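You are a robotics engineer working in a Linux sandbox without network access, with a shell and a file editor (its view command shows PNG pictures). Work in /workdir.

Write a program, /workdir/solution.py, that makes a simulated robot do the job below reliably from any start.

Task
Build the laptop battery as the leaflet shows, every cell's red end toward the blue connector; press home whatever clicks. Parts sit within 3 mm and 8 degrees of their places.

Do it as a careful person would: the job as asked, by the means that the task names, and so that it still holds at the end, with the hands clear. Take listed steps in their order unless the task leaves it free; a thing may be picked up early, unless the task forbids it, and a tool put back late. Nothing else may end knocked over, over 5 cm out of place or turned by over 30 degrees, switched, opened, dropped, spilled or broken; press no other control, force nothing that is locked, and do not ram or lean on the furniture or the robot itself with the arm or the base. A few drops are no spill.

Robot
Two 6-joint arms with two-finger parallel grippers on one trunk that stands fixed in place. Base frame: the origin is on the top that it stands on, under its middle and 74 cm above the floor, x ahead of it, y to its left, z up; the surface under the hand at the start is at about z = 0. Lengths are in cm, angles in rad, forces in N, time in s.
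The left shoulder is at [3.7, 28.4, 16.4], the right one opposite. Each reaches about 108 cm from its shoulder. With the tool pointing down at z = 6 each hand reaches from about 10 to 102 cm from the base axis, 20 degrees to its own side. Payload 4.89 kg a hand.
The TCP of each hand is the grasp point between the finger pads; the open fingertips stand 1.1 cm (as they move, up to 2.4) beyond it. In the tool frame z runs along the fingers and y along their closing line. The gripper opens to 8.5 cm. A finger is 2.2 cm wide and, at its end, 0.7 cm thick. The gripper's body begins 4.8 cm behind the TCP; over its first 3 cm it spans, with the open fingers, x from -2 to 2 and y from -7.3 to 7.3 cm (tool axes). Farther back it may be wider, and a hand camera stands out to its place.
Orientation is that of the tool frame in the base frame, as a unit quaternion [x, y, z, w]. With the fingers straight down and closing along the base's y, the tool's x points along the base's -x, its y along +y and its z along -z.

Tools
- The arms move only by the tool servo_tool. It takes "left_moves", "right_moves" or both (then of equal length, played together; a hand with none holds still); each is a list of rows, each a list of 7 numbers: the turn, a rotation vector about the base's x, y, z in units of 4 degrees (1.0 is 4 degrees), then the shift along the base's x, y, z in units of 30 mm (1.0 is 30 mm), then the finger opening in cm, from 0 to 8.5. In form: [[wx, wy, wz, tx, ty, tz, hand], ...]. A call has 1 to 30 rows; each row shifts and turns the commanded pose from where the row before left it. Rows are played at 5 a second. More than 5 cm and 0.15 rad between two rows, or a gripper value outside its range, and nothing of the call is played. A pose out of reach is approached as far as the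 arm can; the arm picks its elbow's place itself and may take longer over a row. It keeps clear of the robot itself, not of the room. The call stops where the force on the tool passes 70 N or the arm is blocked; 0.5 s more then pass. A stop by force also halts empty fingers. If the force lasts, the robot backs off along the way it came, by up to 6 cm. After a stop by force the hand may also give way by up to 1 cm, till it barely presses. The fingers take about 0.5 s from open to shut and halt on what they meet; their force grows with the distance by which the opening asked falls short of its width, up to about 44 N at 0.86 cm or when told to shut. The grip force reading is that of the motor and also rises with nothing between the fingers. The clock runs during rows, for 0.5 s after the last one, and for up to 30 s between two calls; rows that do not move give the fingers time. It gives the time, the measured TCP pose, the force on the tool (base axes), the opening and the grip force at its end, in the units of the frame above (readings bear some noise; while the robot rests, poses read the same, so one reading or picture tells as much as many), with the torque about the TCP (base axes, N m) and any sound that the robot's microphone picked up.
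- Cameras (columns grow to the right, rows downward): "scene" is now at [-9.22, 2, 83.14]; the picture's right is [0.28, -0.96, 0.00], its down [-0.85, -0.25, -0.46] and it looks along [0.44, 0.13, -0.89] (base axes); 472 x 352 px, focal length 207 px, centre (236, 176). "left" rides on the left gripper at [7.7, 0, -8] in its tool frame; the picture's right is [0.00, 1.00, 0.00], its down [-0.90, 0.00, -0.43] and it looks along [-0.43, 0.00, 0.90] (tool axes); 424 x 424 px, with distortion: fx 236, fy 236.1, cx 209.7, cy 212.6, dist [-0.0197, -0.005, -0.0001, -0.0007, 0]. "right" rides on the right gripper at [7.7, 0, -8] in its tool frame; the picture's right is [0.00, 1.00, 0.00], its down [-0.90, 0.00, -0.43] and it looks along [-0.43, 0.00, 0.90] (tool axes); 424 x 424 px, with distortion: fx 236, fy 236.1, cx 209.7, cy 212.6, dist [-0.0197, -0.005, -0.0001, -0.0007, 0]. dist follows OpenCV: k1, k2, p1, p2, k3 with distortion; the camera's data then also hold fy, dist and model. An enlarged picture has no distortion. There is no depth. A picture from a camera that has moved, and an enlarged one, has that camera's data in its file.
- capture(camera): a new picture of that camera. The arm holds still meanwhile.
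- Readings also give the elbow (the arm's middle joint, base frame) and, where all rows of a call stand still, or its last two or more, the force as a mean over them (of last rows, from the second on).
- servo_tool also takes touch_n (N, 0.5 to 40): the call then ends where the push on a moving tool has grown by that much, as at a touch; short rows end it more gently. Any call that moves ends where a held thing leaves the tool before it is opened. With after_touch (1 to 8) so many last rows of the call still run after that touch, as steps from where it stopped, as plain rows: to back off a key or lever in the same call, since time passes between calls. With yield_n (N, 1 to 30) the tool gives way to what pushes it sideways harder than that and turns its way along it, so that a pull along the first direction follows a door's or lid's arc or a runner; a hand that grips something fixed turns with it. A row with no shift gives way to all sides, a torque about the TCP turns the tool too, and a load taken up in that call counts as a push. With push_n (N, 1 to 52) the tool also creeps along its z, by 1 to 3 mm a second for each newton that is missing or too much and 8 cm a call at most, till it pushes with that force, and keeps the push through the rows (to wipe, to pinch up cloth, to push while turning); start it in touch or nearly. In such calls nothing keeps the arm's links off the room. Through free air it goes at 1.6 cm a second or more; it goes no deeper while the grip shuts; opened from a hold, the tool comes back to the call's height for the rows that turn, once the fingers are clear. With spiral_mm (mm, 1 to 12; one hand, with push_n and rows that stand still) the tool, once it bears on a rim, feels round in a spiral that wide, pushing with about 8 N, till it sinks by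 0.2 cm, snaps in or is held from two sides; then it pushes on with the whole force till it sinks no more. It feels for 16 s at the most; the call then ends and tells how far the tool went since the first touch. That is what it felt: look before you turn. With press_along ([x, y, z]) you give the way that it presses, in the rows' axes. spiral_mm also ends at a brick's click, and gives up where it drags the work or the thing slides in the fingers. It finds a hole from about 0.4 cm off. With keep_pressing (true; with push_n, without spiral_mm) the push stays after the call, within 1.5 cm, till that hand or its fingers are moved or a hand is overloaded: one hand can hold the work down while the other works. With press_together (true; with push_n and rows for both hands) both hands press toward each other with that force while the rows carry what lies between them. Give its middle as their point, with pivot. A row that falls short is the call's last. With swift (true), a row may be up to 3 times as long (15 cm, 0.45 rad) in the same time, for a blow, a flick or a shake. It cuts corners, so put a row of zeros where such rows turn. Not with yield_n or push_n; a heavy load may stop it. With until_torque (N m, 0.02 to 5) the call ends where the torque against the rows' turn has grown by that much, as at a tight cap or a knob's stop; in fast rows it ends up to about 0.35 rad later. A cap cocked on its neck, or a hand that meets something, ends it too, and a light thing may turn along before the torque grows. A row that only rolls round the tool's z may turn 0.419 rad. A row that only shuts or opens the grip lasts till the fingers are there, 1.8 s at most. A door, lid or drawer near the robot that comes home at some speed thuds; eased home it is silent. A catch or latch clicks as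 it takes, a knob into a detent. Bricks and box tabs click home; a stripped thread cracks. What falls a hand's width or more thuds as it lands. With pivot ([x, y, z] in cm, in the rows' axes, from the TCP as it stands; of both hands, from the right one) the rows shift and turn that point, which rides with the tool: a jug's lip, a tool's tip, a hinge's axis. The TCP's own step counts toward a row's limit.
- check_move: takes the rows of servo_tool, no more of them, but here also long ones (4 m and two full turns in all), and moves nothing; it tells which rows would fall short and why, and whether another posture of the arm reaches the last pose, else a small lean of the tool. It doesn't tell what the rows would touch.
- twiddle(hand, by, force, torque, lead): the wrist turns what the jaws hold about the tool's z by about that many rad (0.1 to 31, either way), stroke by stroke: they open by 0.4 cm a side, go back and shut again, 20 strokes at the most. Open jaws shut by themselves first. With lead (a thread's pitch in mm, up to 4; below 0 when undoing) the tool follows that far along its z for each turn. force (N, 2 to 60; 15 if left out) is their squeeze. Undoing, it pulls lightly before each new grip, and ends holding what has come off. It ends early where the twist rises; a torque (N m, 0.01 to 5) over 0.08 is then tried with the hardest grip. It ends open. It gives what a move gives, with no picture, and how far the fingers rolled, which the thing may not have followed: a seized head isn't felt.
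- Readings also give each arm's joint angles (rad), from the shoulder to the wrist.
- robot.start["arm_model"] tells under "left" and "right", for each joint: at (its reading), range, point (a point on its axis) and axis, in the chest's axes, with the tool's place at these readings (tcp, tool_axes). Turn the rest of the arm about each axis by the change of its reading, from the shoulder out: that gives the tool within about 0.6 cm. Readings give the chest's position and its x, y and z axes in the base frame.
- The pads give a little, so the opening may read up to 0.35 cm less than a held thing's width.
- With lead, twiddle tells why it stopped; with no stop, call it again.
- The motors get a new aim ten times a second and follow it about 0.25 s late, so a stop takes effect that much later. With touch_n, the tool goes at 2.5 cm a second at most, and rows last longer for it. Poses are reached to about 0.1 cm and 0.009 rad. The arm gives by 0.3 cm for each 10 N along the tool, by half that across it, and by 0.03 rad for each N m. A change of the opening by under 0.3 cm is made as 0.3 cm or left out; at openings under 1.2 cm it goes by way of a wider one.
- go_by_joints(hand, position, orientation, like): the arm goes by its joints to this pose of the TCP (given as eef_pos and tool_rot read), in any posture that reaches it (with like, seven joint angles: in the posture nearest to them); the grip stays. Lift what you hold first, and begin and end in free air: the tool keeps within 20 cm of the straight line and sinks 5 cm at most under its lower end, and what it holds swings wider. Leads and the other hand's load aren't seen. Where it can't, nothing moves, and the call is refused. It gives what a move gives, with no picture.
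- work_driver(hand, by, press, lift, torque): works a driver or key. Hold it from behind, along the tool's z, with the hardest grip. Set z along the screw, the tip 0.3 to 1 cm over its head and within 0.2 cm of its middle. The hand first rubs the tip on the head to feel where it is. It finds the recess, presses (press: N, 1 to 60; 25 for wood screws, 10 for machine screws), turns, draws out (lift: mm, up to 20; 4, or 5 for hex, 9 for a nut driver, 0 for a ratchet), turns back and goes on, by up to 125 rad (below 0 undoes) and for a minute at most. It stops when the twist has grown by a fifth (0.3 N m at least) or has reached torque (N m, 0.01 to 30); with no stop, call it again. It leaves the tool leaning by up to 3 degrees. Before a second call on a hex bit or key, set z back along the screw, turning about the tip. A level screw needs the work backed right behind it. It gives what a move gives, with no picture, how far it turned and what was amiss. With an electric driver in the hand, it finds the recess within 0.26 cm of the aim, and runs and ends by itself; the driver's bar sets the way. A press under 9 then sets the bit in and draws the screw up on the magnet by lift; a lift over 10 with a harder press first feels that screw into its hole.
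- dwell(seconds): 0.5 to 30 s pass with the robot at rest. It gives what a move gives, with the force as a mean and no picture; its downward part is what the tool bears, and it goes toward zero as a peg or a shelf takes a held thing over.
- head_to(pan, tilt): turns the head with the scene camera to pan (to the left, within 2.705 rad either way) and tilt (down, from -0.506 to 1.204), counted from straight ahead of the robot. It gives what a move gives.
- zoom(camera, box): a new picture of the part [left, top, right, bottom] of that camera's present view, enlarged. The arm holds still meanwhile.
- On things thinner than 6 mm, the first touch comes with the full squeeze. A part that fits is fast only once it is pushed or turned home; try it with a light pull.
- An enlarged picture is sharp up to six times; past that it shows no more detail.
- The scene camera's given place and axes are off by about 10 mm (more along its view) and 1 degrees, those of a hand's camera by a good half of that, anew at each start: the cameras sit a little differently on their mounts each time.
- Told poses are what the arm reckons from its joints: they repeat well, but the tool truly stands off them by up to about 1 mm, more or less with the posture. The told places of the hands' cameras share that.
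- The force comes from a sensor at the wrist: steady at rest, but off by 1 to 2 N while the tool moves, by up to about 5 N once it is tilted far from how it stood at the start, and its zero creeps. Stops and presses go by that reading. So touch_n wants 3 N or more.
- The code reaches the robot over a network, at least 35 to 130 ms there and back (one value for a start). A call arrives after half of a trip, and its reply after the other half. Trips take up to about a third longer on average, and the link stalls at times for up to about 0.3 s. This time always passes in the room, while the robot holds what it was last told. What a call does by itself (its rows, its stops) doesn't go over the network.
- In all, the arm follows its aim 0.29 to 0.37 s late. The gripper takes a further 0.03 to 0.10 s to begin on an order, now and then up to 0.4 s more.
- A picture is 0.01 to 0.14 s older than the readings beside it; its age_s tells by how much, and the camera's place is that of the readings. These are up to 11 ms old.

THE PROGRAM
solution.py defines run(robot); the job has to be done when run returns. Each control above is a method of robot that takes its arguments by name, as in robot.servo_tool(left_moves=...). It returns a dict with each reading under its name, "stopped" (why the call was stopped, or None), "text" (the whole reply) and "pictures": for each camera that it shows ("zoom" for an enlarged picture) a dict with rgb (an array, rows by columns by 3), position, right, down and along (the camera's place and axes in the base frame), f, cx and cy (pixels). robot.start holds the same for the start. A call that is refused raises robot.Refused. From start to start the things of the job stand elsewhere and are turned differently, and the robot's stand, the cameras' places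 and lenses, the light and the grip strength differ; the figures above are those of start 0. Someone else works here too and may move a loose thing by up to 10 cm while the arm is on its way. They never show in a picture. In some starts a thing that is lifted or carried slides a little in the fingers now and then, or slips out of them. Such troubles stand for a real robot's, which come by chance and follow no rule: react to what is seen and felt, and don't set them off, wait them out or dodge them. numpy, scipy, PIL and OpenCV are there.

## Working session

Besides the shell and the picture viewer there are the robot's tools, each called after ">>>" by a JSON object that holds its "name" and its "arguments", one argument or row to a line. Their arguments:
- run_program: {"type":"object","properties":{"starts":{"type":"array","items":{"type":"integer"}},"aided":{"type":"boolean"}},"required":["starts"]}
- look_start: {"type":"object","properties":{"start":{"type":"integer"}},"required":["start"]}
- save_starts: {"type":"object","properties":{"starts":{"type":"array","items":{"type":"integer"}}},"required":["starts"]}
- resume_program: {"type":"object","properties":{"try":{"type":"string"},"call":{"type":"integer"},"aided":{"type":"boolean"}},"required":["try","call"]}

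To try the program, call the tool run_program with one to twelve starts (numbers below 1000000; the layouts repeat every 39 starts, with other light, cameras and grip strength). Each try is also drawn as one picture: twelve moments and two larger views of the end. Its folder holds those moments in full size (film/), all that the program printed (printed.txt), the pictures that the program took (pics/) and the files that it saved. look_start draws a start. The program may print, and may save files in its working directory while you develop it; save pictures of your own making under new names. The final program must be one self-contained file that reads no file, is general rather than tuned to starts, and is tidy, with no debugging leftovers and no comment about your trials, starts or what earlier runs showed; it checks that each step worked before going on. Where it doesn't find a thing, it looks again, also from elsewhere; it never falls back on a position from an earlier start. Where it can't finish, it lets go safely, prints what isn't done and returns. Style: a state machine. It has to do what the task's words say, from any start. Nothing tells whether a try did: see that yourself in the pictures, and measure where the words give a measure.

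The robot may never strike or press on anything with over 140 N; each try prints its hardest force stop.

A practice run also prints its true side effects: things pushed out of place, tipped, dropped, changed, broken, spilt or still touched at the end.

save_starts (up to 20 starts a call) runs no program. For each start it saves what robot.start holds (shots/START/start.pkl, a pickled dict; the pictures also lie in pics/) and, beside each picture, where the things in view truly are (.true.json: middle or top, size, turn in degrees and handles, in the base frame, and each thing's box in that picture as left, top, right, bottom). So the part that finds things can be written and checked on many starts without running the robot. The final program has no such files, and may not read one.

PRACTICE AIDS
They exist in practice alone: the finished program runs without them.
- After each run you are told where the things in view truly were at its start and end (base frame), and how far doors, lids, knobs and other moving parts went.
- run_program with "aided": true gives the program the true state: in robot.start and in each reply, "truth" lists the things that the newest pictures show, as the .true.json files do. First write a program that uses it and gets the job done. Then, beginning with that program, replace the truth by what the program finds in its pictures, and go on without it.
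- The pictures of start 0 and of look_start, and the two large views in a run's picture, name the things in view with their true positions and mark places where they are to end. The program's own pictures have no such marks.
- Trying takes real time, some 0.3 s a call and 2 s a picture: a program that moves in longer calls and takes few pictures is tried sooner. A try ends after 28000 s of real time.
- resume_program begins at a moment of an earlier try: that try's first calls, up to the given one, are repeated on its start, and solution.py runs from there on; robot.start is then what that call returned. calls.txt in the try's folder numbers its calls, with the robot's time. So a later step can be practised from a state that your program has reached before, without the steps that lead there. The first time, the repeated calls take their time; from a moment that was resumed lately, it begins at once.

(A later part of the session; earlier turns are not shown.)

```bash
cd /workdir && sed -n 1,300p src/e_parts.py
```

```text
# ---------------------------------------------------------------- the parts
# A part's own axes are the shell's axes once it is in its place.

class Grip:
    """A way to hold a part, and what that is for: to "fit" it, to "move", to "roll" it over or to "pass" it on."""

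    def __init__(self, kind, part_pose, purpose, cost, pad_end, approach, closing, landing=None):
        self.kind, self.part_pose, self.purpose, self.cost = kind, part_pose, purpose, cost
        self.width = 2 * kind.extent(closing)
        hand = Pose(pad_end - fingertip(self.width) * approach, np.column_stack([np.cross(closing, approach), closing, approach]))
        self.held = hand.inverse()                                      # the part's pose in the tool's frame
        self.landing = -part_pose.R[2] if landing is None else landing  # its own way that is down when it is put aside
        self.flush = pad_end @ approach > kind.boundary(approach)       # whether the fingertips reach past its underside
        self.grounded = False                                           # and have to be felt down onto what bears it
        self.opening = self.stops = None

    def tool_at(self, part_pose):
        return part_pose @ self.held.inverse()

    @property
    def tool(self):
        return self.tool_at(self.part_pose)


def lowest_axis(pose):
    """The own axis of a pose, with its sign, that points most nearly down."""
    index = np.argmax(np.abs(pose.R[2]))
    return -np.sign(pose.R[2, index]) * np.eye(3)[index]


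def laid_flat(pose):
    """The pose turned the least so that one of its own axes points straight down."""
    down = pose.R @ lowest_axis(pose)
    return pose.turned(turn(np.cross(down, -UP) + 1e-9, angle_between(down, -UP)), pose.p)


def top_up(pose):
    """Of the poses of a part whose top and bottom are alike, the one with its z the higher."""
    return pose if pose.R[2, 2] >= 0 else pose @ spin(X, 180)


def toward_robot(direction):
    return bearing(-direction if direction[0] > 0 else direction)


class Kind:
    """What all parts of one kind have in common."""

    name, size, tint = "", None, ""
    closing = Y                 # the own axis along which the fingers close to put it in
    depth = 0.6                 # how far the fingertips then reach below its top
    leans, shifts = (0,), (0,)  # how the hand may lean about the closing line for that, and stand off its middle
    slacks = (1.1, 0.6)         # how much wider than the part the fingers open to reach for it
    release = 0.5               # and to let go of it in the shell
    twins = (0, 180)            # turns about its z after which it looks the same
    entry = 1.3                 # height over its seat at which it can first meet something
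    caught = 0.28               # if it stops higher than this over its seat, it has missed its place
    gentle = 4                  # the force with which it is felt in
    steps = vec(0.09, 0.09, 2)  # the steps along, across and round in which its place is felt for
    snaps = False               # whether it has to be pressed home
    play = None                 # how far along and across it may be seen off its seat, if that has to be looked at
    press_points = (0,)         # where along its x the fingertips press or feel its top
    field, leeway = 8.0, 180    # the span of a close picture, and how far a side view may swing
    free = vec(0.6, 0.6, 0.5, 6, 6, 10)

    def __init__(self):
        self.points = skin(np.outer(self.size, (-0.5, 0.5)), 0.8)

    # shape

    def solid(self, pose):
        return Solid(pose, self.size)

    def extent(self, direction):
        """How far the part reaches from its middle in one of its own directions."""
        return np.abs(direction) @ self.size / 2

    def boundary(self, direction):
        """How far it is from its middle to its surface in one of its own directions."""
        return np.min(self.size / 2 / np.maximum(np.abs(direction), 1e-6))

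    def turned_by(self, pose, seat):
        return pose.degrees_from(seat)

    # seeing it

    def outlines(self, view, pose):
        """Convex pieces of the model: own points, the tint that sets it off, and whether it has more or less of it."""
        return [(corners(self.size), self.tint, 1)]

    def spot(self, view, bench):
        """Rough poses of the parts of this kind that a picture shows."""
        return []

    def measure(self, pose, views, reach=0.6):
        return fit(self, pose, views, self.free, reach=reach)

    def sides(self, pose):
        """The ways, as azimuths, from which it is looked at besides from above."""
        return (180,)

    def candidates(self, pose, views, bench):
        """Poses near the given one that may be the part's, each with how well the views bear it out."""
        starts = [pose] + [spotted for spotted in self.spot(views[0], bench) if 0.3 < spotted.cm_from(pose) < 5]
        return [self.measure(start.raised(rise), views, 0.9) for start in starts
                for rise in ((0, 1, -1) if bench.over_shell(start.p, 2) else (0,))]

    def named(self, pose, views):
        """Of the poses that have the same outline, the one that the part is to be known by."""
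        return pose

    def recognise(self, part, views, bench):
        """The part's pose, and how well the views bear that out."""
        fits = [bench.lay(self, views, *result) for result in self.candidates(part.pose, views, bench)]
        fits = [(pose, support) for pose, support in fits if not bench.accounted_for(self, pose, but=part)]
        pose, support = max(fits, key=lambda result: result[1] + 0.1 * (laid_flat(result[0]).degrees_from(result[0]) < 1),
                            default=(part.pose, 0.0))
        return self.named(pose, views), support

    # holding it

    def holds(self, pose, purpose, cost, closing, down, reach, leans=(0,), shifts=(0,)):
        """Grips that close along one own direction and come along another, till the fingertips are reach past the middle."""
        for sign, lean, shift in product((1, -1), leans, shifts):
            pad_end = down * (reach - PAD_HALF * abs(np.sin(np.radians(lean)))) + shift * np.cross(closing, down)
            yield Grip(self, pose, purpose, cost + abs(lean) / 12 + abs(shift), pad_end, turn(closing, lean) @ down, sign * closing)

    def fitting_grips(self, pose, place):
        reach = (place.depth or self.depth) - self.size[2] / 2
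        return self.holds(pose, "fit", 0, self.closing, -UP, reach, self.leans, self.shifts)

    def righting_grips(self, pose):
        """Grips for a part that does not lie as it is to go in."""
        return []

    def moving_grips(self, pose):
        for closing in np.eye(3):
            if abs(closing @ pose.R[2]) < 0.6 and 2 * self.extent(closing) < 7.5:
                down = square_to(-pose.R[2], closing)
                half = self.boundary(down)
                if half < 0.3:
                    yield from self.holds(pose, "move", 10, closing, down, half + 0.1, (0,), (0, 0.6, -0.6, 1.5, -1.5))
                else:
                    yield from self.holds(pose, "move", 10, closing, down, min(1.1 - half, half - 0.12), (0, 15, -15, 30, -30), (0, 0.6, -0.6))

    def grips(self, pose, place):
        return [*self.fitting_grips(pose, place), *self.righting_grips(pose), *self.moving_grips(pose)]

    def uprightness(self, pose, end, view):
        """For a slab, whose bottom corners are cut off: how much better one of its ends fits the view as it is than upside down."""
        thin, long = np.eye(3)[np.argsort(self.size)[[0, 2]]]
        middle = end * long * self.size / 2 + thin * self.size / 2 * np.sign(pose.local(view.camera.p))
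        plane = pose @ Pose(middle, np.column_stack([end * long, UP, thin]))
        half = self.size[2] / 2
        outline = np.array([(-0.5, half), (0, half), (0, 0.18 - half), (-0.11, -half), (-0.5, -half)])
        return outline_merit(view, plane, outline) - outline_merit(view, plane, outline * (1, -1))

    def passing_grips(self, pose, shifts):
        """For a slab that lies flat: grips across its top and bottom edges, from which the other hand can take it."""
        down = -pose.R[2]
        if max(abs(down[2]), abs(down[np.argmax(self.size)])) > 0.35:
            return []
        return self.holds(pose, "pass", 3, square_to(UP, down), down, self.boundary(down) + 0.1, (0,), shifts)


class Plate(Kind):
    name, size, tint = "contact plate", vec(0.12, 4.6, 1.8), "bright"
    leans, slacks, entry, caught, press_points, leeway = (0, 12, -12), (1.0, 0.6), 1.2, 0.55, (), 60
    play, DOMES = (0.55, 0.3), 1.1

    def solid(self, pose):
        return Solid(pose, (0.25, 4.6, 1.8))

    def extent(self, direction):
        return max(super().extent(direction), 0.125)

    def domes(self, side):
        return [np.vstack([ring((side * x, y, 0), r, Y, UP, 16) for x, r in ((0.06, 0.44), (0.125, 0.22))])
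                for y in (-self.DOMES, self.DOMES)]

    def outlines(self, view, pose):
        facing = unit(pose.local(view.camera.p))
        pieces = []
        if pose.R[2, 2] > 0.7 and facing[2] > 0.3:
            pieces.append((corners(self.size * (1, 1, 0), (0, 0, 0.9)), "bright", 1))
        if abs(facing[0]) > 0.22:
            pieces += [(dome, "gold", 1) for dome in self.domes(np.sign(facing[0]))] + [(corners(self.size), "bright", 0)]
        return pieces

    def dome_pairs(self, view, z, slack):
        domes = [middle for middle, area, _ in view.blobs(view.tint("gold") > 0.3, z) if 0.08 < area < 1.0]
        return [(a, b) for i, a in enumerate(domes) for b in domes[:i] if abs(np.linalg.norm(a - b) - 2 * self.DOMES) < slack]

    def spot(self, view, bench):
        for a, b in self.dome_pairs(view, bench.top + 0.8, 0.33):
            yield Pose((a + b) / 2, axes(square_to(view.camera.p - a, unit(a - b)), UP))
        for _, _, outline in view.blobs(view.tint("pale") > 1.8, bench.top + 1.8):
            middle, length, width, heading = rectangle(outline)
            if abs(length - self.size[1]) < 0.5 and width < 0.45 and bench.over_shell(middle):
                yield flat_pose(middle - 0.9 * UP, heading - 90)

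    def sides(self, pose):
        front = bearing(pose.R[:, 0] * np.sign(pose.R[2, 0] + 0.3) + 1e-3 * pose.R[:, 2])
        return front - 35, front + 35

    def candidates(self, pose, views, bench):
        if bench.over_shell(pose.p):
            standing, support = fit(STANDING_PLATE, flat_pose(pose.p, bearing(pose.R[:, 1]) - 90), views, vec(0.6, 0.6, 0.6, 8, 0.1, 10), pose.R)
            yield standing, support - 0.25
        pairs = [min(self.dome_pairs(view, pose.p[2], 0.6), key=lambda pair: np.linalg.norm(sum(pair) / 2 - pose.p), default=None)
                 for view in views[-2:]]
        if None in pairs:
            return
        first, second = pairs
        second = second if (first[1] - first[0]) @ (second[1] - second[0]) > 0 else second[::-1]
        domes, gaps = triangulate(views[-2], views[-2].project(first), views[-1], views[-1].project(second))
        if gaps.max() > 0.3 or np.linalg.norm(domes.mean(axis=0) - pose.p) > 4:
            return
        along = unit(domes[1] - domes[0])
        for tip in range(-75, 91, 15):
            start = Pose(domes.mean(axis=0), axes(np.cross(along, UP), square_to(UP, along)) @ turn(Y, tip))
            start = start.shifted(-0.09 * np.sign(start.local(views[-1].camera.p)[0]) * start.R[:, 0])
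            if start.p[2] - self.extent(start.R[2]) > bench.ground(start.p) - 0.35:
                yield fit(self, start, views, vec(0.1, 0.1, 0.1, 2, 8, 2), start.R, 0.2)

    def named(self, pose, views):
        pose = top_up(pose)
        return pose if pose.local(views[-1].camera.p)[0] > 0 else pose @ spin(UP, 180)

    def righting_grips(self, pose):
        return self.passing_grips(pose, (0, 0.4, -0.4))


class StandingPlate(Plate):
    """A plate as it shows in the shell, which its faces mirror: its top and, end-on, what of its end is over the rim."""

    def outlines(self, view, pose):
        facing = unit(pose.local(view.camera.p))[1]
        top = corners(self.size * (1, 1, 0), (0, 0, 0.9))
        end = corners((self.size[0], 0, 1.0), (0, np.sign(facing) * self.size[1] / 2, 0.4))
        return [(piece, "bright", 1) for piece in ((top, end) if abs(facing) > 0.55 else (top,))]

    def measure(self, pose, views, reach=0.2):
        starts = [pose @ Pose((shift, 0, 0), turn(Y, lean)) for shift in (0, 0.18, -0.18) for lean in (0, 9, -9)]
        return max((fit(self, start, views, vec(0.2, 0.05, 0.05, 0.5, 10, 3), pose.R, reach) for start in starts),
                   key=lambda result: result[1])


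class Cell(Kind):
    name, size, tint = "cell", vec(6.5, 1.8, 1.8), "cell"
    depth, leans, shifts, twins, entry, caught, field = 1.2, (0, 10, -10), (0, 0.4, -0.4), (0,), 2.1, 1.3, 10.0
    free = vec(0.8, 0.8, 0.6, 8, 8, 12)
    ROLLS = (0, 15, -15, 28, -28)

    def solid(self, pose):
        return Solid(pose, self.size, cylinder=True)

    def extent(self, direction):
        return 3.25 * abs(direction[0]) + 0.9 * np.hypot(*direction[1:])

    def turned_by(self, pose, seat):
        return angle_between(pose.R[:, 0], seat.R[:, 0])

    def outlines(self, view, pose):
        def tube(*xs):
            return np.vstack([ring((x, 0, 0), 0.89, Y, UP) for x in xs])
        return [(tube(-3.25, 3.16), "cell", 1), (tube(2.2, 3.16), "red", 1)]

    def measure(self, pose, views, reach=0.6):
        pose, support = super().measure(pose, views, reach)
        return Pose(pose.p, axes(pose.R[:, 0], square_to(UP, pose.R[:, 0]))), support

    def spot(self, view, bench):
        body = np.array([(-x, y, 0) for x in np.linspace(1, 5.6, 10) for y in (-0.6, 0, 0.6)])
        for band, area, _ in view.blobs(view.tint("red") > 0.5, bench.top + 0.9):
            if 0.7 < area < 7:
                band = bench.settle(view, band, 0.9)
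                green = np.array([view.sample(view.tint("green"), view.project(flat_pose(band, yaw)(body))).mean()
                                  for yaw in range(0, 360, 4)])
                peaks = [i for i in np.flatnonzero(green > 0.6) if np.argmax(np.roll(green, 5 - i)[:11]) == 5]
                fits = [self.measure(flat_pose(band, 4 * i) @ Pose((-2.7, 0, 0)), [view], 0.9) for i in peaks]
                pose, support = max(fits, key=lambda result: result[1], default=(None, 0.0))
                if support > 0.35:
                    yield pose

    def fitting_grips(self, pose, place):
        for roll in self.ROLLS:
            yield from self.holds(pose @ spin(X, roll), "fit", abs(roll) / 12, Y, -UP, self.depth - 0.9, self.leans, self.shifts)

    def moving_grips(self, pose):
        for roll in self.ROLLS:
            yield from self.holds(pose @ spin(X, roll), "move", 10 + abs(roll) / 12, Y, -UP, 0.45,
                                  (0, 20, -20, 32, -32, 42, -42), (0, 1.4, -1.4))
        yield from self.holds(pose, "move", 16, X, -UP, 0.4, (0, 20, -20))
        yield from self.holds(pose, "move", 18, Y, -UP, 0.08, (0,), (0, 1.4, -1.4))


class Box(Kind):
```

```bash
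cd /workdir && sed -n 301,560p src/e_parts.py && cat src/f_bench.py
```

```text
    """A part that is a plain box of one colour, and may lie on any of its faces."""

    free = vec(0.5, 0.5, 0.6, 15, 15, 15)
    FACES = (np.eye(3), turn(X, 90), turn(Y, 90))
    TIPS = [np.eye(3)] + [turn(axis, degrees) for axis in (X, Y) for degrees in (22, -22, 45, -45)]
    ROLL = 78

    def patches(self, view, z):
        """The patches of a close picture that may be this part, as View.blobs gives them."""
        least = 0.4 * np.prod(np.sort(self.size)[:2])
        return [blob for blob in view.blobs(view.mask(self.tint, 0.5, cv2.MORPH_CLOSE, 9), z) if blob[1] > least]

    def candidates(self, pose, views, bench):
        yield self.measure(pose, views, 0.6)
        patches = [min(self.patches(view, pose.p[2]), key=lambda patch: np.linalg.norm(patch[0] - pose.p), default=None) for view in views]
        if None in patches:
            return
        shapes = [view.project(patch[2]).astype(np.float32) for view, patch in zip(views, patches)]
        middles = [vec(m["m10"], m["m01"])[None] / max(m["m00"], 1e-6) for m in map(cv2.moments, shapes)]
        middle = np.mean([triangulate(views[i - 1], middles[i - 1], views[i], middles[i])[0][0] for i in range(len(views))], axis=0)
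        if not np.linalg.norm(middle - pose.p) < 4:
            return
        heading, body = rectangle(patches[0][2])[3], bevelled(self.size, 0.06)

        def overlap(guess):
            total = 0
            for view, shape in zip(views, shapes):
                hull = cv2.convexHull(view.project(guess(body)).astype(np.float32))
                both = cv2.intersectConvexConvex(hull, shape)[0]
                total += both / (cv2.contourArea(hull) + cv2.contourArea(shape) - both)
            return total

        guesses = [max((Pose(middle, turn(UP, heading + yaw) @ tip @ face) for yaw in range(0, 360, 10)), key=overlap)
                   for tip in self.TIPS for face in self.FACES]
        for guess in guesses[:3] + sorted(guesses[3:], key=overlap)[-3:]:
            yield self.measure(guess, views, 0.25 + 0.05 * max(self.size))

    def named(self, pose, views):
        return top_up(pose)

    def righting_grips(self, pose):
        down = lowest_axis(pose)
        side = np.eye(3)[np.argmin(self.size[:2])]
        for aim in (side, -side) if down[2] > 0.5 else () if down[2] < -0.5 else (-UP,):
            closing = np.cross(down, aim)
            landing = turn(closing, self.ROLL) @ down
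            for rank, lean in enumerate((35, 43, 28)):
                approach = turn(closing, lean) @ down
                pad = np.cross(approach, closing) * PAD_HALF
                lowest = (self.extent(down) - 0.12 - abs(pad @ down), self.extent(landing) - abs(pad @ landing), 0)
                pad_end = np.linalg.solve(np.array([down, landing, closing]), lowest)
                for sign in (1, -1):
                    yield Grip(self, pose, "roll", 3 + rank, pad_end, approach, sign * closing, landing)


class Block(Box):
    """A small box that goes in with its marked face up."""

    field, slacks, gentle, snaps = 6.0, (0.9, 0.5), 10, True

    def outlines(self, view, pose):
        return [(bevelled(self.size, 0.06), self.tint, 1)]

    def spot(self, view, bench):
        small, middling, large = np.sort(self.size)
        for middle, area, outline in view.blobs(view.mask(self.tint, 0.4), bench.top + small / 2):
            _, length, width, heading = rectangle(outline)
            if 0.2 < area / (middling * large) < 2.6 and width > 0.75 * small and length < 1.7 * np.linalg.norm(self.size):
                yield flat_pose(bench.settle(view, middle, small / 2), heading)

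    def sides(self, pose):
        return 140, 220

    def marked(self, view, pixels):
        """Which of the pixels have the colour of its mark."""
        raise NotImplementedError

    def marking(self, view, pose):
        """The share of its top face that shows the mark; None if that face is not in plain view."""
        face = pose([(x, y, self.size[2] / 2) for x in np.linspace(-0.42, 0.42, 15) * self.size[0]
                     for y in np.linspace(-0.42, 0.42, 25) * self.size[1]])
        pixels = view.project(face)
        if unit(view.camera.p - pose.p) @ pose.R[:, 2] < 0.25 or not view.inside(pixels).all():
            return None
        own = view.sample(view.tint(self.tint), pixels) > 0.5
        marked = self.marked(view, pixels) & ~own
        return marked.mean() if own.mean() > 0.3 and (own | marked).mean() > 0.7 else None

    def orient(self, pose, views):
        """The pose with its z out of the marked face; None if neither end face shows."""
        ends = (pose, pose @ spin(X, 180))
        shares = [max((s for s in (self.marking(view, end) for view in views) if s is not None), default=None) for end in ends]
        if shares[0] is None and shares[1] is None:
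            return None
        return ends[int(np.argmax([0.04 if share is None else share for share in shares]))]

    def named(self, pose, views):
        return self.orient(pose, views) or pose


class Fuse(Block):
    name, size, tint = "thermal fuse", vec(1.2, 0.7, 1.4), "gold"
    depth, shifts, entry = 0.5, (0, 0.3, -0.3), 0.9

    def marked(self, view, pixels):
        return view.sample(view.saturation, pixels) < 0.4


class Connector(Block):
    name, size, tint = "connector", vec(1.2, 2.4, 2.2), "blue"
    depth, shifts, entry = 0.6, (0, 0.3, -0.3), 1.1

    def marked(self, view, pixels):
        return view.sample(view.rgb[..., 0] - 0.9 * view.rgb[..., 2], pixels) > 0


class Circuit(Box):
    name, size, tint = "protection board", vec(12.0, 0.3, 1.9), "circuit"
    depth, slacks, release, entry, caught, press_points, field, leeway = 0.45, (1.0,), 0.36, 1.6, 0.7, (-4, 4), 15.0, 60
    steps, play = vec(0.03, 0.1, 0.7), (0.24, 0.3)
    free = vec(0.8, 0.8, 0.4, 10, 10, 6)

    def outlines(self, view, pose):
        points, facing = corners(self.size), unit(pose.local(view.camera.p))
        if abs(facing[1]) < 0.2:
            points[points[:, 2] * facing[2] < 0, 0] *= 0.85
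        return [(points, self.tint, 1)]

    def patches(self, view, z):
        for level in (0.25, 0.55, 0.75, 0.9):
            for blob in view.blobs(view.mask(self.tint, level, pixels=2), z):
                _, length, width, _ = rectangle(blob[2])
                if 10.5 < length < 14.5 and width < 2.9:
                    yield blob

    def spot(self, view, bench):
        for _, _, outline in self.patches(view, bench.top + 0.95):
            middle, _, _, heading = rectangle(outline)
            yield flat_pose(bench.settle(view, middle, 0.95), heading)

    def sides(self, pose):
        return (toward_robot(np.cross(pose.R[:, 0], UP)),)

    def righting_grips(self, pose):
        return self.passing_grips(pose, (3.2, -3.2, 4.2, -4.2, 5, -5))

    def moving_grips(self, pose):
        yield from super().moving_grips(pose)
        down = square_to(-pose.R[2], X)
        yield from self.holds(pose, "move", 12, np.cross(X, down), down, self.extent(down) - 0.12, (0,), (0, 2, -2, 4, -4))


class Clamp(Box):
    name, size, tint = "cell clamp", vec(1.6, 3.4, 0.4), "bright"
    closing, depth, release, entry, gentle, snaps, field = X, 0.45, 0.6, 0.7, 8, True, 6.0

    def outlines(self, view, pose):
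        facing = unit(pose.local(view.camera.p))[2]
        hole = [(ring((0, 0, 0.2 * np.sign(facing)), 0.16, X, Y, 12), "bright", -1)] if abs(facing) > 0.4 else []
        return [(corners(self.size), "bright", 1)] + hole

    def measure(self, pose, views, reach=0.6):
        pose, support = super().measure(pose, views, reach)
        inside = pose(skin(np.outer(self.size, (-0.35, 0.35)), 0.3))
        return pose, support * np.mean([view.sample(view.saturation, view.project(inside)) < 0.25 for view in views])

    def patches(self, view, z):
        for level in (1.22, 1.6, 2.2):
            for blob in view.blobs(view.mask("pale", level, pixels=max(2, int(0.22 * view.scale(view.at_height(vec(212, 212), z))))), z):
                _, length, width, _ = rectangle(blob[2])
                if 1.3 < length < 4.6 and 0.3 < width < 2.4 and blob[1] > 0.72 * length * width:
                    yield blob

    def spot(self, view, bench):
        for _, _, outline in self.patches(view, bench.top + 1.1):
            middle, length, width, heading = rectangle(outline)
            if 2.9 < length < 4.2 and 1.2 < width < 2.2:
                yield flat_pose(bench.settle(view, middle, 1.1) - 0.1 * UP, wrap(heading, 180) - 90)


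class Cover(Kind):
    name, size, tint = "upper shell", vec(24.18, 5.6, 1.7), "dark"
    depth, slacks, release, twins, entry, caught, field, leeway = 1.1, (1.4, 0.8), 1.0, (0,), 1.9, 0.32, 29.0, 60
    gentle, snaps, press_points = 8, True, (0, -8, 8)
    steps = vec(0.12, 0.08, 0.35)
    free = vec(0.8, 0.8, 0.6, 6, 6, 5)
    LABEL_SIZE, LABEL_MIDDLE = vec(14.5, 4.03, 0), vec(-1.8, 0, 0.85)

    def outlines(self, view, pose):
        return [(corners(self.size), "dark", 1), (corners(self.LABEL_SIZE, self.LABEL_MIDDLE), "dark", -1)]

    def measure(self, pose, views, reach=0.6):
        """Starts from that of the two poses with the label in the same place whose long end lies on dark."""
        long_end = [(x, y, 0.85) for x in np.linspace(9.5, 11.7, 6) for y in (-2.2, -1.2, 0, 1.2, 2.2)]
        poses = (pose, pose.turned(turn(pose.R[:, 2], 180), pose(self.LABEL_MIDDLE)))
        shades = [sum(view.sample(view.value, view.project(pose(long_end))).mean() for view in views) for pose in poses]
        return super().measure(poses[int(shades[1] < 0.9 * shades[0])], views, reach)

    def spot(self, view, bench):
        light = (view.value > 0.38 * np.percentile(view.value, 85)) & (view.saturation < 0.35)
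        light = cv2.morphologyEx(light.astype(np.uint8), cv2.MORPH_OPEN, np.ones((2, 2))) > 0
        for _, area, outline in view.blobs(light, bench.top + 1.7):
            middle, length, width, heading = rectangle(outline)
            if abs(length - self.LABEL_SIZE[0]) < 1.8 and abs(width - self.LABEL_SIZE[1]) < 0.8 and area > 0.6 * length * width:
                pose, support = self.measure(flat_pose(bench.settle(view, middle, 1.7), heading) @ Pose(-self.LABEL_MIDDLE), [view], 0.9)
                if support > 0.35:
                    yield pose

    def sides(self, pose):
        return (toward_robot(pose.R[:, 1]),)

    def moving_grips(self, pose):
        for reach in (0.25, -0.2):
            yield from self.holds(pose, "move", 10 - 4 * reach, Y, -UP, reach, (0, 15, -15), (0, 3, -3))


PLATE, CELL, FUSE, CONNECTOR, CIRCUIT, CLAMP, COVER = LOOSE_KINDS = (
    Plate(), Cell(), Fuse(), Connector(), Circuit(), Clamp(), Cover())
STANDING_PLATE = StandingPlate()


class Place:
    """One place in the shell that a part is to take."""

    def __init__(self, kind, middle, depth=None, upright=()):
        self.kind, self.seat = kind, Pose(middle)
        self.depth = depth              # of the grip, where the shell leaves less room than usual
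        self.upright = list(upright)    # the places of the plates that are to be seen upright before this one is filled
        self.filled, self.tries, self.corrections = False, 0, 0
        self.snaps_before = 0           # how many snaps had been heard when it was begun

    def __str__(self):
        return "%s at (%.1f, %.1f) cm from the shell's middle" % (self.kind.name, *self.seat.p[:2])


def leaflet_steps():
    """The places in the leaflet's order."""
    plates = [Place(PLATE, (slot, MIDDLE_RIB, 1.1), depth=0.38 if slot == SLOTS[0] else None) for slot in SLOTS]
    cells = [Place(CELL, (bay, row, 1.1), upright=plates if (bay, row) == (BAYS[0], ROWS[0]) else ()) for row in ROWS for bay in BAYS]
    return [*plates, *cells,
            Place(FUSE, (10.88, -1.595, 1.4), upright=plates[3:]), Place(CONNECTOR, (10.88, 0.635, 1.5)),
            Place(CIRCUIT, (BAYS[1], 2.305, 1.15), upright=plates[1:3]),
            *(Place(CLAMP, (peg, MIDDLE_RIB, 2.23)) for peg in PEGS),
            Place(COVER, (0, 0, 1.85), upright=plates[::3])]


class Part:
    """A loose part that has been seen."""

    def __init__(self, kind, pose):
        self.kind, self.pose = kind, pose
        self.failures = 0
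        self.proven = False     # whether it has been recognised from close by
        self.doubted = None     # its pose when it last seemed to have moved
        self.pressed = False    # whether it has been pressed where it lies now


# ---------------------------------------------------------------- what is known of the bench

class Bench:
    """The job board with all that stands on it and round it."""

    # The holders that stand on the job board, as (middle, size) in the shell's frame.
    HOLDERS = ([((u, -6.5, 0.4), (1.3, 1.0, 0.8)) for u in (17.5, 21.3, 25.1, 28.9)]
               + [((u, -8.0, 0.4), (0.9, 1.6, 0.8)) for u in (-3.6, 3.6)]
               + [((u, 1.7, 0.4), (1.0, 2.0, 0.8)) for u in (18.0, 23.2, 28.4)])
    # Flat stretches of the board where a part can be put down, in the same frame.
    CLEARINGS = ([(u, v) for u in (21, 25, 17.5, 29) for v in (8, 10.5)] + [(u, v) for u in (-19, -24, -29) for v in (9, 11)]
                 + [(u, -10) for u in (11, -11, 0, 20)] + [(u, 9.5) for u in (0, 7, -7)])

    def __init__(self, shell):
        self.board = self.shell = shell
        self.sighted = False    # whether the shell has been measured since it was last touched
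        self.places = leaflet_steps()
        self.parts, self.clutter, self.rejected = [], [], []
        self.leaflet = leaflet_pose(shell((2, 15.5, -1)), bearing(shell.R[:, 0]))
        self.leaflet_width = 64

    # where things are

    @property
    def top(self):
        return self.board.p[2]

    def over_board(self, p):
        return np.all(np.abs(self.board.local(p) - BOARD_MIDDLE)[:2] < BOARD_SIZE[:2] / 2)

    def over_shell(self, p, margin=0.0):
        return np.all(np.abs(self.shell.local(p))[:2] < SHELL_SIZE[:2] / 2 + margin)

    def ground(self, p):
        return self.top - (0 if self.over_board(p) else BOARD_SIZE[2])

    def settle(self, view, point, height):
        """The spot along the line of sight to point that lies height over the shell, the board or the table."""
        on_shell, on_board, on_table = (view.at_height(view.project(point), self.top + rise + height) for rise in (1, 0, -BOARD_SIZE[2]))
        return on_shell if self.over_shell(on_shell) else on_board if self.over_board(on_board) else on_table

    def lay(self, kind, views, pose, support):
        """The pose made to rest flat on the board, the table or a holder, if the views bear that out as well."""
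        flat = laid_flat(pose)
        if flat.degrees_from(pose) < 13 and not self.over_shell(pose.p):
            for ground in (self.top, self.top - BOARD_SIZE[2], self.top + 0.8)[:3 if kind is CLAMP else 2]:
                rise = ground + kind.extent(lowest_axis(pose)) - pose.p[2]
                if abs(rise) < 0.35:
                    resting, backing = fit(kind, flat.raised(rise), views, LEVEL, reach=0.3)
                    if backing > support - 0.15:
                        return resting, backing
        return pose, support

    def seats(self, place):
        """The poses, alike to look at, in which a part fills the place."""
        return [self.shell @ place.seat @ spin(UP, twin) for twin in place.kind.twins]

    def place_of(self, part):
        """The open place that a part has got into, and its seat there; or (None, None)."""
        for place in self.places:
            if place.kind is part.kind and not place.filled:
                for seat in self.seats(place):
                    off = np.abs(seat.local(part.pose.p))
                    if np.all(off < (0.5, 0.35, part.kind.caught + 0.15)) and part.kind.turned_by(part.pose, seat) < 16:
                        return place, seat
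        return None, None

    # what the arms keep clear of

    def floor(self):
        return [Solid(self.board @ Pose((0, 0, -6)), (300, 300, 10)), Solid(self.board @ Pose(BOARD_MIDDLE), BOARD_SIZE)]

    def leaflet_solids(self):
        sheet = vec(self.leaflet_width, LEAFLET_SIZE[1], 3)
        stand = flat_pose(self.leaflet.p, bearing(self.leaflet.R[:, 0]))
        return [Solid(self.leaflet @ Pose((0, sheet[1] / 2, -1.5)), sheet),
                Solid(stand @ Pose((0, 10.5, 0)), (self.leaflet_width, 20, 1))]

    def fitted(self, kinds=LOOSE_KINDS, without=None):
        return [place.kind.solid(self.seats(place)[0]) for place in self.places
                if place.filled and place.kind in kinds and place is not without]

    def battery(self, without=None):
        return ([Solid(self.shell.raised(0.6), (*SHELL_SIZE[:2], 1.2))] + self.fitted(without=without)
                + [Solid(self.shell @ Pose((peg, MIDDLE_RIB, 1.2)), (0.6, 0.4, 2.5)) for peg in PEGS])

    def things(self, without=None):
        """All that stands on the floor, but for one part or one filled place."""
        brackets = [Solid(self.board @ Pose((u * 11.9, v * 2.6, 0.25)), (2.2, 2.2, 0.5)) for u, v in product((-1, 1), repeat=2)]
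        holders = [Solid(self.board @ Pose(middle), size) for middle, size in self.HOLDERS]
        loose = [part.kind.solid(part.pose) for part in self.parts if part is not without]
        return self.leaflet_solids() + self.clutter + brackets + holders + self.battery(without) + loose

    def hidden(self, eye, point):
        """Whether the leaflet stands between an eye and a point."""
        return self.leaflet_solids()[0].distance(np.linspace(eye, point, 60)).min() < 0

    # the loose parts

    def wanted(self, kind):
        """How many parts of a kind are still to be found."""
        return sum(place.kind is kind and not place.filled for place in self.places) - sum(part.kind is kind for part in self.parts)

    def neighbours(self, part):
        return [other for other in self.parts if other is not part and other.kind.solid(other.pose).distance(part.pose.p)[0] < 4]

    def accounted_for(self, kind, pose, but=None):
        """Whether something seen at pose is a thing that is known already, other than the part given."""
        lookalikes = {FUSE: (PLATE, CONNECTOR), CLAMP: (COVER,)}.get(kind, ())
        others = [part for part in self.parts if part is not but]
        known = self.fitted((kind, *lookalikes)) + [part.kind.solid(part.pose) for part in others if part.kind in lookalikes]
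        near = 1.4 if but is None else min(1.4, but.pose.cm_from(pose))
        return (any(solid.distance(pose.p)[0] < 0.3 for solid in known)
                or any(solid.distance(pose.p)[0] < -0.5 for solid in self.clutter)
                or any(part.kind is kind and part.pose.cm_from(pose) < near for part in others))

    def take_in(self, view):
        """Adds the loose parts and the cloth that a picture shows."""
        for _, area, outline in view.blobs(view.tint("orange") > 0.5, self.top + 1):
            middle, length, width, heading = rectangle(outline)
            if area > 25 and width > 3:
                self.clutter.append(Solid(flat_pose(middle, heading), (length + 1, width + 1, 9)))
        for kind in (COVER, *LOOSE_KINDS[:-1]):
            if all(place.filled for place in self.places if place.kind is kind):
                continue
            for pose in kind.spot(view, self):
                plain = view.inside(view.project(pose.p), 8) and not self.hidden(view.camera.p, pose.p)
                rejected = any(part.kind is kind and part.pose.cm_from(pose) < 1 for part in self.rejected)
                likely = self.wanted(kind) > 0 or not self.over_shell(pose.p, 1)
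                if plain and likely and not rejected and not self.accounted_for(kind, pose):
                    self.parts.append(Part(kind, pose))

    def update(self, part, pose):
        """Notes where a part has been recognised, and strikes off what was only another sighting of it."""
        part.pose, part.proven = pose, True
        self.parts = [other for other in self.parts if other is part or other.kind is not part.kind or other.pose.cm_from(pose) > 1]

    def strike_off(self, part):
        self.parts.remove(part)
        if not part.proven:
            self.rejected.append(part)
```

```bash
cd /workdir && sed -n 1,380p src/g_task.py
```

```text
# ---------------------------------------------------------------- the job

HOVER = 3.5
LANE = 5.3


def viewpoint(target, distance, zenith, azimuth, off):
    """The hand whose camera sees target from that way, off degrees from the line of the fingers."""
    rotation = turn(UP, azimuth + 180) @ turn(Y, off - zenith) @ DOWN
    sight = rotation @ vec(-np.sin(np.radians(off)), 0, np.cos(np.radians(off)))
    return Pose(target - distance * sight - rotation @ CAMERA.p, rotation)


def backed_off(tool, distance):
    """The hand drawn back from a grip: upward, within the plane of the pads."""
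    return tool.shifted(distance * square_to(UP, tool.R[:, 1]))


def shut_tips(point, across):
    """The hand that stands with its shut fingertips on a point, their breadth along across."""
    return Pose(point + UP * fingertip(0), axes(across, -UP))


class Crew:
    """Both arms at the bench: how they get about, look at things and handle them."""

    def __init__(self, robot):
        self.arms = self.left, self.right = Arm(robot, "left"), Arm(robot, "right")
        self.bases = [Solid(Pose(arm.base * (1, 1, 0), turn(Y, 90)), (44, 16, 16), cylinder=True) for arm in self.arms]
        self.bench = None
        self.arm = self.part = self.place = None    # the arm at work, its part, and the place that is being filled

    def other(self, arm):
        return self.right if arm is self.left else self.left

    def things(self, arm, without=None):
        """What the arm has to keep clear of, the floor aside."""
        other = self.other(arm)
        hand = [] if other.station else hand_solids(other.pose, other.width)
        return self.bench.things(self.part if arm.grip else without) + hand

    def solids(self, arm):
        return self.bench.floor() + self.things(arm)

    # getting about

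    def go(self, arm, goal, opening=OPEN):
        stops = arm.route(goal, self.solids(arm), opening)
        if stops is None:
            raise Trouble("no free way for the %s arm" % arm.name)
        arm.move(*stops, opening=opening)

    def post(self, arm, middle):
        """Where a hand waits, with a view of its half of the bench."""
        return Pose((36, middle + (27 if arm is self.left else -35), 42), turn(Y, 8) @ DOWN)

    def to_post(self, arm):
        if arm.station != "post":
            self.go(arm, self.post(arm, self.bench.board.p[1]))
            arm.station = "post"

    def make_way(self, arm, target):
        """Puts the other arm where it leaves room for this one to work at target: at its post, or else overhead."""
        other = self.other(arm)
        wanted = "overhead" if other.side * (target[1] - self.bench.board.p[1]) > 14 else "post"
        if arm.station == "overhead":
            self.to_post(other)
            self.to_post(arm)
        if other.station == wanted or other.station and arm.grip:
            return
        if other.station == "overhead":
            self.to_post(arm)
        self.to_post(other)
        if wanted == "overhead":
            self.to_post(arm)
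            self.go(other, other.posed(vec(25, 14 * other.side, 62), -UP, 0))
            other.station = "overhead"

    def low_route(self, arm, goal, by_lane=False, then=()):
        """A way for the held part that keeps low, and off the shell if asked, so that little comes of it if it slips."""
        shell = self.bench.shell
        here, there = (shell.local(tool(arm.grip.held.p)) for tool in (arm.aim, goal))
        bends = []
        if by_lane and not self.bench.over_shell(arm.part_pose.p):
            lane = LANE if here[1] > 3 else -LANE
            bends = [(np.clip(here[0], -15.5, 15.5), lane), (there[0], lane)]
        ways = []
        for gap in (3.4, 4.2):
            height = max(there[2], gap + arm.grip.kind.extent((goal @ arm.grip.held).R[2]))
            over = [goal.shifted(shell.R @ (vec(u, v, height) - there)) for u, v in (*bends, there[:2])]
            ways.append([arm.aim.raised(max(0, height - here[2])), *over, goal])
        return arm.route(goal, self.solids(arm), then=then, ways=ways)

    # looking

    def look(self, arm, target, distance=19, zenith=6, azimuth=180, leeway=180, apart=()):
        """Brings the camera to where it sees target from about that way, and from another than the views of apart do."""
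        options = [(abs(swing) / 45 + (far - 1) * 5 + abs(off - zenith) / 10 + abs(steeper) / 8,
                    viewpoint(target, distance * far, zenith + steeper, azimuth + swing, off))
                   for far, swing, steeper, off in product((1, 1.4, 2), range(-150, 181, 30), (0, 14, -12), (6, 22, 38))
                   if abs(swing) <= leeway and zenith + steeper >= 0]
        solids, asked = self.solids(arm), 0
        for _, goal in sorted(options, key=lambda option: option[0]):
            eye = goal(CAMERA.p)
            alike = any(angle_between(eye - target, view.camera.p - target) < 22 for view in apart)
            if asked > 24 or alike or goal.p[0] < 12 or self.bench.hidden(eye, target):
                continue
            if arm.clearance(goal, OPEN, solids + self.bases, arm.load) > 1.2:
                asked += 1
                stops = arm.route(goal, solids)
                if stops:
                    arm.move(*stops, opening=OPEN)
                    return True
        return False

    def sight_shell(self, arm):
        """Measures from above its ends where the shell lies now; it can slide a little between its brackets."""
        bench = self.bench
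        if bench.sighted:
            return
        self.make_way(arm, bench.shell.p)
        views = []
        for end in sorted(bench.shell([(-10, 0, 1), (10, 0, 1)]), key=lambda end: np.linalg.norm(end - arm.aim.p)):
            if not self.look(arm, end, 19, 3, bearing(-bench.board.R[:, 1]), 60):
                raise Trouble("no view of the shell")
            view = arm.snap(end, 12)
            view.hide(bench.fitted(), 0.12)
            view.hide([part.kind.solid(arm.part_pose if arm.grip and part is self.part else part.pose) for part in bench.parts], 0.12)
            views.append(view)
        shell = measure_shell(views, bench.shell)
        if shell is None:
            raise Trouble("the shell is not where it was")
        bench.shell, bench.sighted = shell, True

    def look_closely(self):
        """Views of the part from above and from its sides; none if the arm can't get there."""
        arm, part, kind = self.arm, self.part, self.part.kind
        twist, views = (-15, 0, 15)[self.place.tries % 3], []
        for zenith, azimuth, leeway in [(6, 180, 180)] + [(35, side + twist, kind.leeway) for side in kind.sides(part.pose)]:
            if not self.look(arm, part.pose.p, max(19, 0.85 * kind.field), zenith, azimuth, leeway, views):
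                return []
            views.append(arm.snap(part.pose.p, kind.field + (2 if part.proven else 4)))
        return views

    def find_mark(self, pose, views):
        """The pose of the fuse or the connector with its z out of the marked face, for which it looks at the ends."""
        arm, kind = self.arm, self.part.kind
        for sign in sorted((1, -1), key=lambda s: s * pose.R[0, 2]):
            if kind.orient(pose, views) is None and self.look(arm, pose.p, 19, 38, bearing(sign * pose.R[:, 2]), 30):
                views.append(arm.snap(pose.p, kind.field))
        return kind.named(pose, views)

    # taking hold and letting go

    def seat_for(self, grip):
        """Of the seat's poses that look alike, the one that suits the grip best, and what speaks against it; or None."""
        arm, bench, options = self.arm, self.bench, []
        for seat in bench.seats(self.place):
            tool = grip.tool_at(seat)
            if arm.clearance(tool.raised(0.3), grip.width + 1, bench.floor() + bench.leaflet_solids()) > 0.2:
                room = arm.clearance(tool, grip.width, bench.fitted((PLATE,)))
                options.append((seat, abs(arm.roll(tool)) / 240 + 4 * max(0, 0.45 - room)))
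        return min(options, key=lambda option: option[1], default=None)

    def make_room(self, grip, floor, things):
        """Sets how wide the fingers open for a grip, and gives the room that they then have; 0 if they have none."""
        arm = self.arm
        for slack in grip.kind.slacks:
            grip.opening = min(OPEN, grip.width + slack)
            grip.grounded = grip.flush and arm.clearance(grip.tool, grip.opening, floor + things) < 0.08
            tool = grip.tool.raised(0.3 * grip.grounded)
            if min(arm.clearance(tool, opening, floor) for opening in (grip.width, grip.opening)) < 0.05:
                continue
            room = min(arm.clearance(backed_off(tool, rise), grip.opening, things) for rise in (0, 1, HOVER))
            if room > 0.08:
                return min(room, 0.5) - (grip.kind.slacks[0] - slack) / 8
        return 0

    def plan_grip(self, grips, without, passed_over=0):
        """The best of the grips that has room and is in reach, with the way to it; or None."""
        arm = self.arm
        floor, things = self.bench.floor(), self.things(arm, without) + self.bases
        options = []
        for cost, grip in sorted(((g.cost + abs(arm.roll(g.tool)) / 120, g) for g in grips), key=lambda option: option[0]):
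            if len(options) > 16 or grip.tool.R[2, 2] > -0.62:
                continue
            if grip.purpose == "fit" and without is self.part:
                choice = self.seat_for(grip)
                if choice is None:
                    continue
                cost += choice[1]
            room = self.make_room(grip, floor, things)
            if room:
                options.append((cost - 3 * room, grip))
        options.sort(key=lambda option: option[0])
        first = min(passed_over, len(options) // 2)
        for _, grip in options[first:] + options[:first]:
            hover = backed_off(grip.tool, HOVER)
            grip.stops = arm.route(hover, self.solids(arm), grip.opening, then=[grip.tool, grip.tool.raised(HOVER)])
            if grip.stops:
                return grip
        return None

    def aim_again(self, grip):
        """Corrects the grip by a look from just above the part, which somebody may also have moved meanwhile."""
        arm, part, kind = self.arm, self.part, self.part.kind
        pose, support = fit(kind, part.pose, [arm.snap(part.pose.p, kind.field)], vec(0.15, 0.15, 0.01, 0.1, 0.1, 3), reach=0.35)
        if support < 0.3 or pose.cm_from(part.pose) > 0.3:
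            if part.doubted is None or part.doubted.cm_from(part.pose) > 0.2:
                part.doubted = part.pose
                raise Trouble("the %s seems to have moved" % kind.name)
            return
        if kind.size[0] > 10:
            pose = pose.shifted(-part.pose.local(pose.p)[0] * pose.R[:, 0])
        grip.part_pose, part.pose = pose @ part.pose.inverse() @ grip.part_pose, pose

    def take(self, grip):
        """Comes down from over the part, shuts the fingers on it, and notes where it sits in them."""
        arm, kind = self.arm, grip.kind
        arm.move(backed_off(grip.tool, 2.2), step=1.0)
        if grip.grounded:
            touched = arm.feel(grip.tool.raised(-0.25), 4, fast_for=1.5)
        else:
            touched = arm.feel(grip.tool, 5, step=0.25, fast_for=1.0)
        if touched and arm.pose.p[2] - grip.tool.p[2] > (0.4 if grip.grounded else 0.2):
            raise Trouble("the fingers met something on the way to the %s" % kind.name)
        middle = arm.pose.local(grip.part_pose.p) * (1, 0, 1)
        if touched and grip.grounded:
            middle[2] = fingertip(grip.width) - kind.boundary(grip.part_pose.R[2])
            arm.play([arm.aim.raised(-0.06)])
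        arm.set_fingers(0)
        if not arm.has(grip):
            raise Trouble("the fingers missed the %s" % kind.name)
        grip.held = Pose(middle, grip.held.R)

    def check_hold(self):
        """Sees whether the part has slid down in the fingers."""
        arm, grip = self.arm, self.arm.grip
        if not arm.has(grip):
            raise Trouble("the %s is no longer in the fingers" % grip.kind.name)
        views = [arm.snap(arm.part_pose.p, max(grip.kind.field, 9))]
        _, as_taken = fit(grip.kind, arm.part_pose, views, vec(0.03, 0.02, 0.03, 0.3, 1, 0.3), arm.pose.R, 0.15)
        pose, support = fit(grip.kind, arm.part_pose, views, vec(0.03, 0.02, 0.4, 0.3, 3, 0.3), arm.pose.R, 0.5)
        if support > max(0.4, as_taken + 0.12):
            grip.held = arm.pose.inverse() @ pose

    def let_go(self, arm, opening):
        arm.grip = None
        arm.set_fingers(opening)
        arm.move(backed_off(arm.aim, 1.0), step=0.35)
        arm.move(backed_off(arm.aim, HOVER), step=1.5)

    def put_down(self, arm, fall):
        """Lowers the held part, by fall at the most, onto what is under it and leaves it there."""
        arm.feel(arm.aim.raised(-fall), 4, fast_for=fall - 1.1)
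        arm.move(arm.aim.raised(0.08))
        self.part.pose = arm.part_pose
        self.let_go(arm, arm.grip.opening)

    def note_fall(self, pose):
        """Expects the part, which has left the fingers at pose, to lie below that."""
        bench, part = self.bench, self.part
        rest = bench.top + 0.6 if bench.over_shell(pose.p) else bench.ground(pose.p)
        part.pose, part.proven, part.pressed = pose.raised(min(0, rest + min(part.kind.size) / 2 - pose.p[2])), False, False
        bench.sighted = bench.sighted and not bench.over_shell(pose.p, 5)

    # fitting

    def feel_in(self, seat):
        """Lowers the part at and round its seat, going on from wherever it got lower, till it sinks in; False if never."""
        arm, bench, kind = self.arm, self.bench, self.place.kind
        battery, opening = bench.battery(), arm.grip.width + kind.release
        drop = next(d for d in np.arange(0, 1.3, 0.05) if d > 1.1 or arm.clearance(arm.grip.tool_at(seat.raised(d)), opening, battery) > -0.03)
        drop = drop if drop > 0.18 and not kind.snaps else -0.1 - 0.04 * kind.gentle

        def gap_at(spot):
            along, across, around = spot * kind.steps
            goal = arm.grip.tool_at(seat.shifted(bench.shell.R @ vec(along, across, 0)) @ spin(UP, around))
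            over = goal.raised(kind.entry + 0.1)
            arm.move(arm.aim.raised(np.clip(over.p[2] - arm.aim.p[2], 0, 0.5)), over, step=0.7)
            arm.settle()
            if arm.feel(goal.raised(drop), kind.gentle):
                arm.play([arm.aim.raised(0.03)])
            return arm.pose.p[2] - goal.p[2]

        nudges = sorted(product(range(-3, 4), range(-3, 4), (0, 1, -1)), key=lambda n: np.linalg.norm(n * vec(1.1, 1, 1.9)))
        gaps, centre = {}, (0, 0, 0)
        while len(gaps) < 23:
            spot = next(spot for spot in (tuple(np.add(centre, nudge)) for nudge in nudges) if spot not in gaps)
            gaps[spot] = gap_at(spot)
            if self.snapped or gaps[spot] < max(kind.caught, drop + 0.15):
                return True
            if gaps[spot] < gaps[centre] - 0.12:
                centre = spot
        lowest = min(gaps, key=gaps.get)
        sunk = kind.snaps and gaps[lowest] < min(np.median(list(gaps.values())) - 0.15, kind.caught + 0.3)
        return sunk and gap_at(lowest) < gaps[lowest] + 0.08

    @property
    def snapped(self):
        """Whether a catch has been heard to take for the place that is being filled."""
        return self.place.kind.snaps and self.left.snaps + self.right.snaps > self.place.snaps_before

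    def height_under(self, tips):
        """How much higher than expected the shut fingertips meet the part."""
        self.arm.feel(tips.raised(-0.7), 5, fast_for=self.arm.aim.p[2] - tips.p[2] - 0.8)
        return self.arm.pose.p[2] - tips.p[2]


class Assembly(Crew):
    """The state machine.  Each state is a method that returns the name of the next state."""

    TRIES, SETBACKS = 16, 80
    CALIBRATION_VIEWS = ((90, 36, 24, 18, 0), (90, -8, 19, 12, 0), (0, 4, 22, 12, -8), (0, 2, 32, 12, 0), (0, 4, 22, 12, 8),
                         (-90, -8, 19, 12, 0), (-90, 36, 24, 18, 0))

    def __init__(self, robot):
        super().__init__(robot)
        self.troubles = (Trouble, robot.Refused, ArithmeticError, ValueError, RuntimeError, cv2.error)
        self.setbacks = 0
        self.grip = None        # the grip that is planned
        self.lost = None        # where a part was last expected in vain
        self.heights = []       # how much too high the part that was put in last stands, at each point felt

    def run(self):
        state = "survey"
        while state != "end":
            try:
                state = getattr(self, state)()
            except self.troubles as trouble:
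                print("%s: %s" % (state, trouble))
                self.setbacks += 1
                state = "end" if self.setbacks > self.SETBACKS + 4 else "leave" if self.setbacks > self.SETBACKS else "recover"
        missing = [str(place) for place in (self.bench.places if self.bench else leaflet_steps()) if not place.filled]
        print("Not done: " + "; ".join(missing) if missing else "The battery is built.")

    # getting to know the bench

    def survey(self):
        """Finds the lower shell by the red plus signs on its floor."""
        for middle in (10, -5, 25):
            for arm in self.arms:
                arm.move(arm.aim.raised(max(0, 38 - arm.aim.p[2])), self.post(arm, middle))
            for arm, view in [(arm, arm.snap()) for arm in self.arms]:
                dark = view.blobs(view.value < 0.4 * np.percentile(view.value, 85), 1.8)
                for spot in sorted((m for m, area, _ in dark if 50 < area < 400 and 12 < m[0] < 58), key=lambda m: m[0]):
                    shell = find_crosses(arm.snap(spot, 31), 1.0 + FLOOR)[0]
                    if shell is not None:
                        self.bench = Bench(shell)
                        return "calibrate"
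        print("The lower shell is nowhere to be seen.")
        return "leave"

    def calibrate(self):
        """Finds how each camera sits on its hand, from the plus signs seen from several ways, and makes the arms agree."""
        bench = self.bench
        near = bearing(-bench.shell.R[:, 1])
        for arm in self.arms:
            if arm.calibrated:
                continue
            self.make_way(arm, bench.shell.p)
            target, sightings, solids = bench.shell(CROSSES.mean(axis=0) - X), [], self.solids(arm)
            for swing, zenith, distance, off, aside in self.CALIBRATION_VIEWS:
                goal = viewpoint(target + aside * bench.shell.R[:, 0], distance, zenith, near + swing, off)
                stops = arm.clearance(goal, OPEN, solids) > 0.8 and arm.route(goal, solids)
                if stops:
                    arm.move(*stops, opening=OPEN)
                    view = arm.snap(target, 22)
                    sightings.append((view, find_crosses(view, bench.top + FLOOR, bench.shell)[1]))
            if sum(len(crosses) >= 4 for _, crosses in sightings) < 4:
                raise Trouble("too few views of the plus signs")
            shell, error = solve_mount(arm, sightings, bench.shell)
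            if error > 0.06:
                arm.mount = Pose((0, 0, 0))
                raise Trouble("the views of the plus signs disagree")
            if self.other(arm).calibrated:
                arm.offset = bench.shell.p - shell.p
                arm.snap()
```

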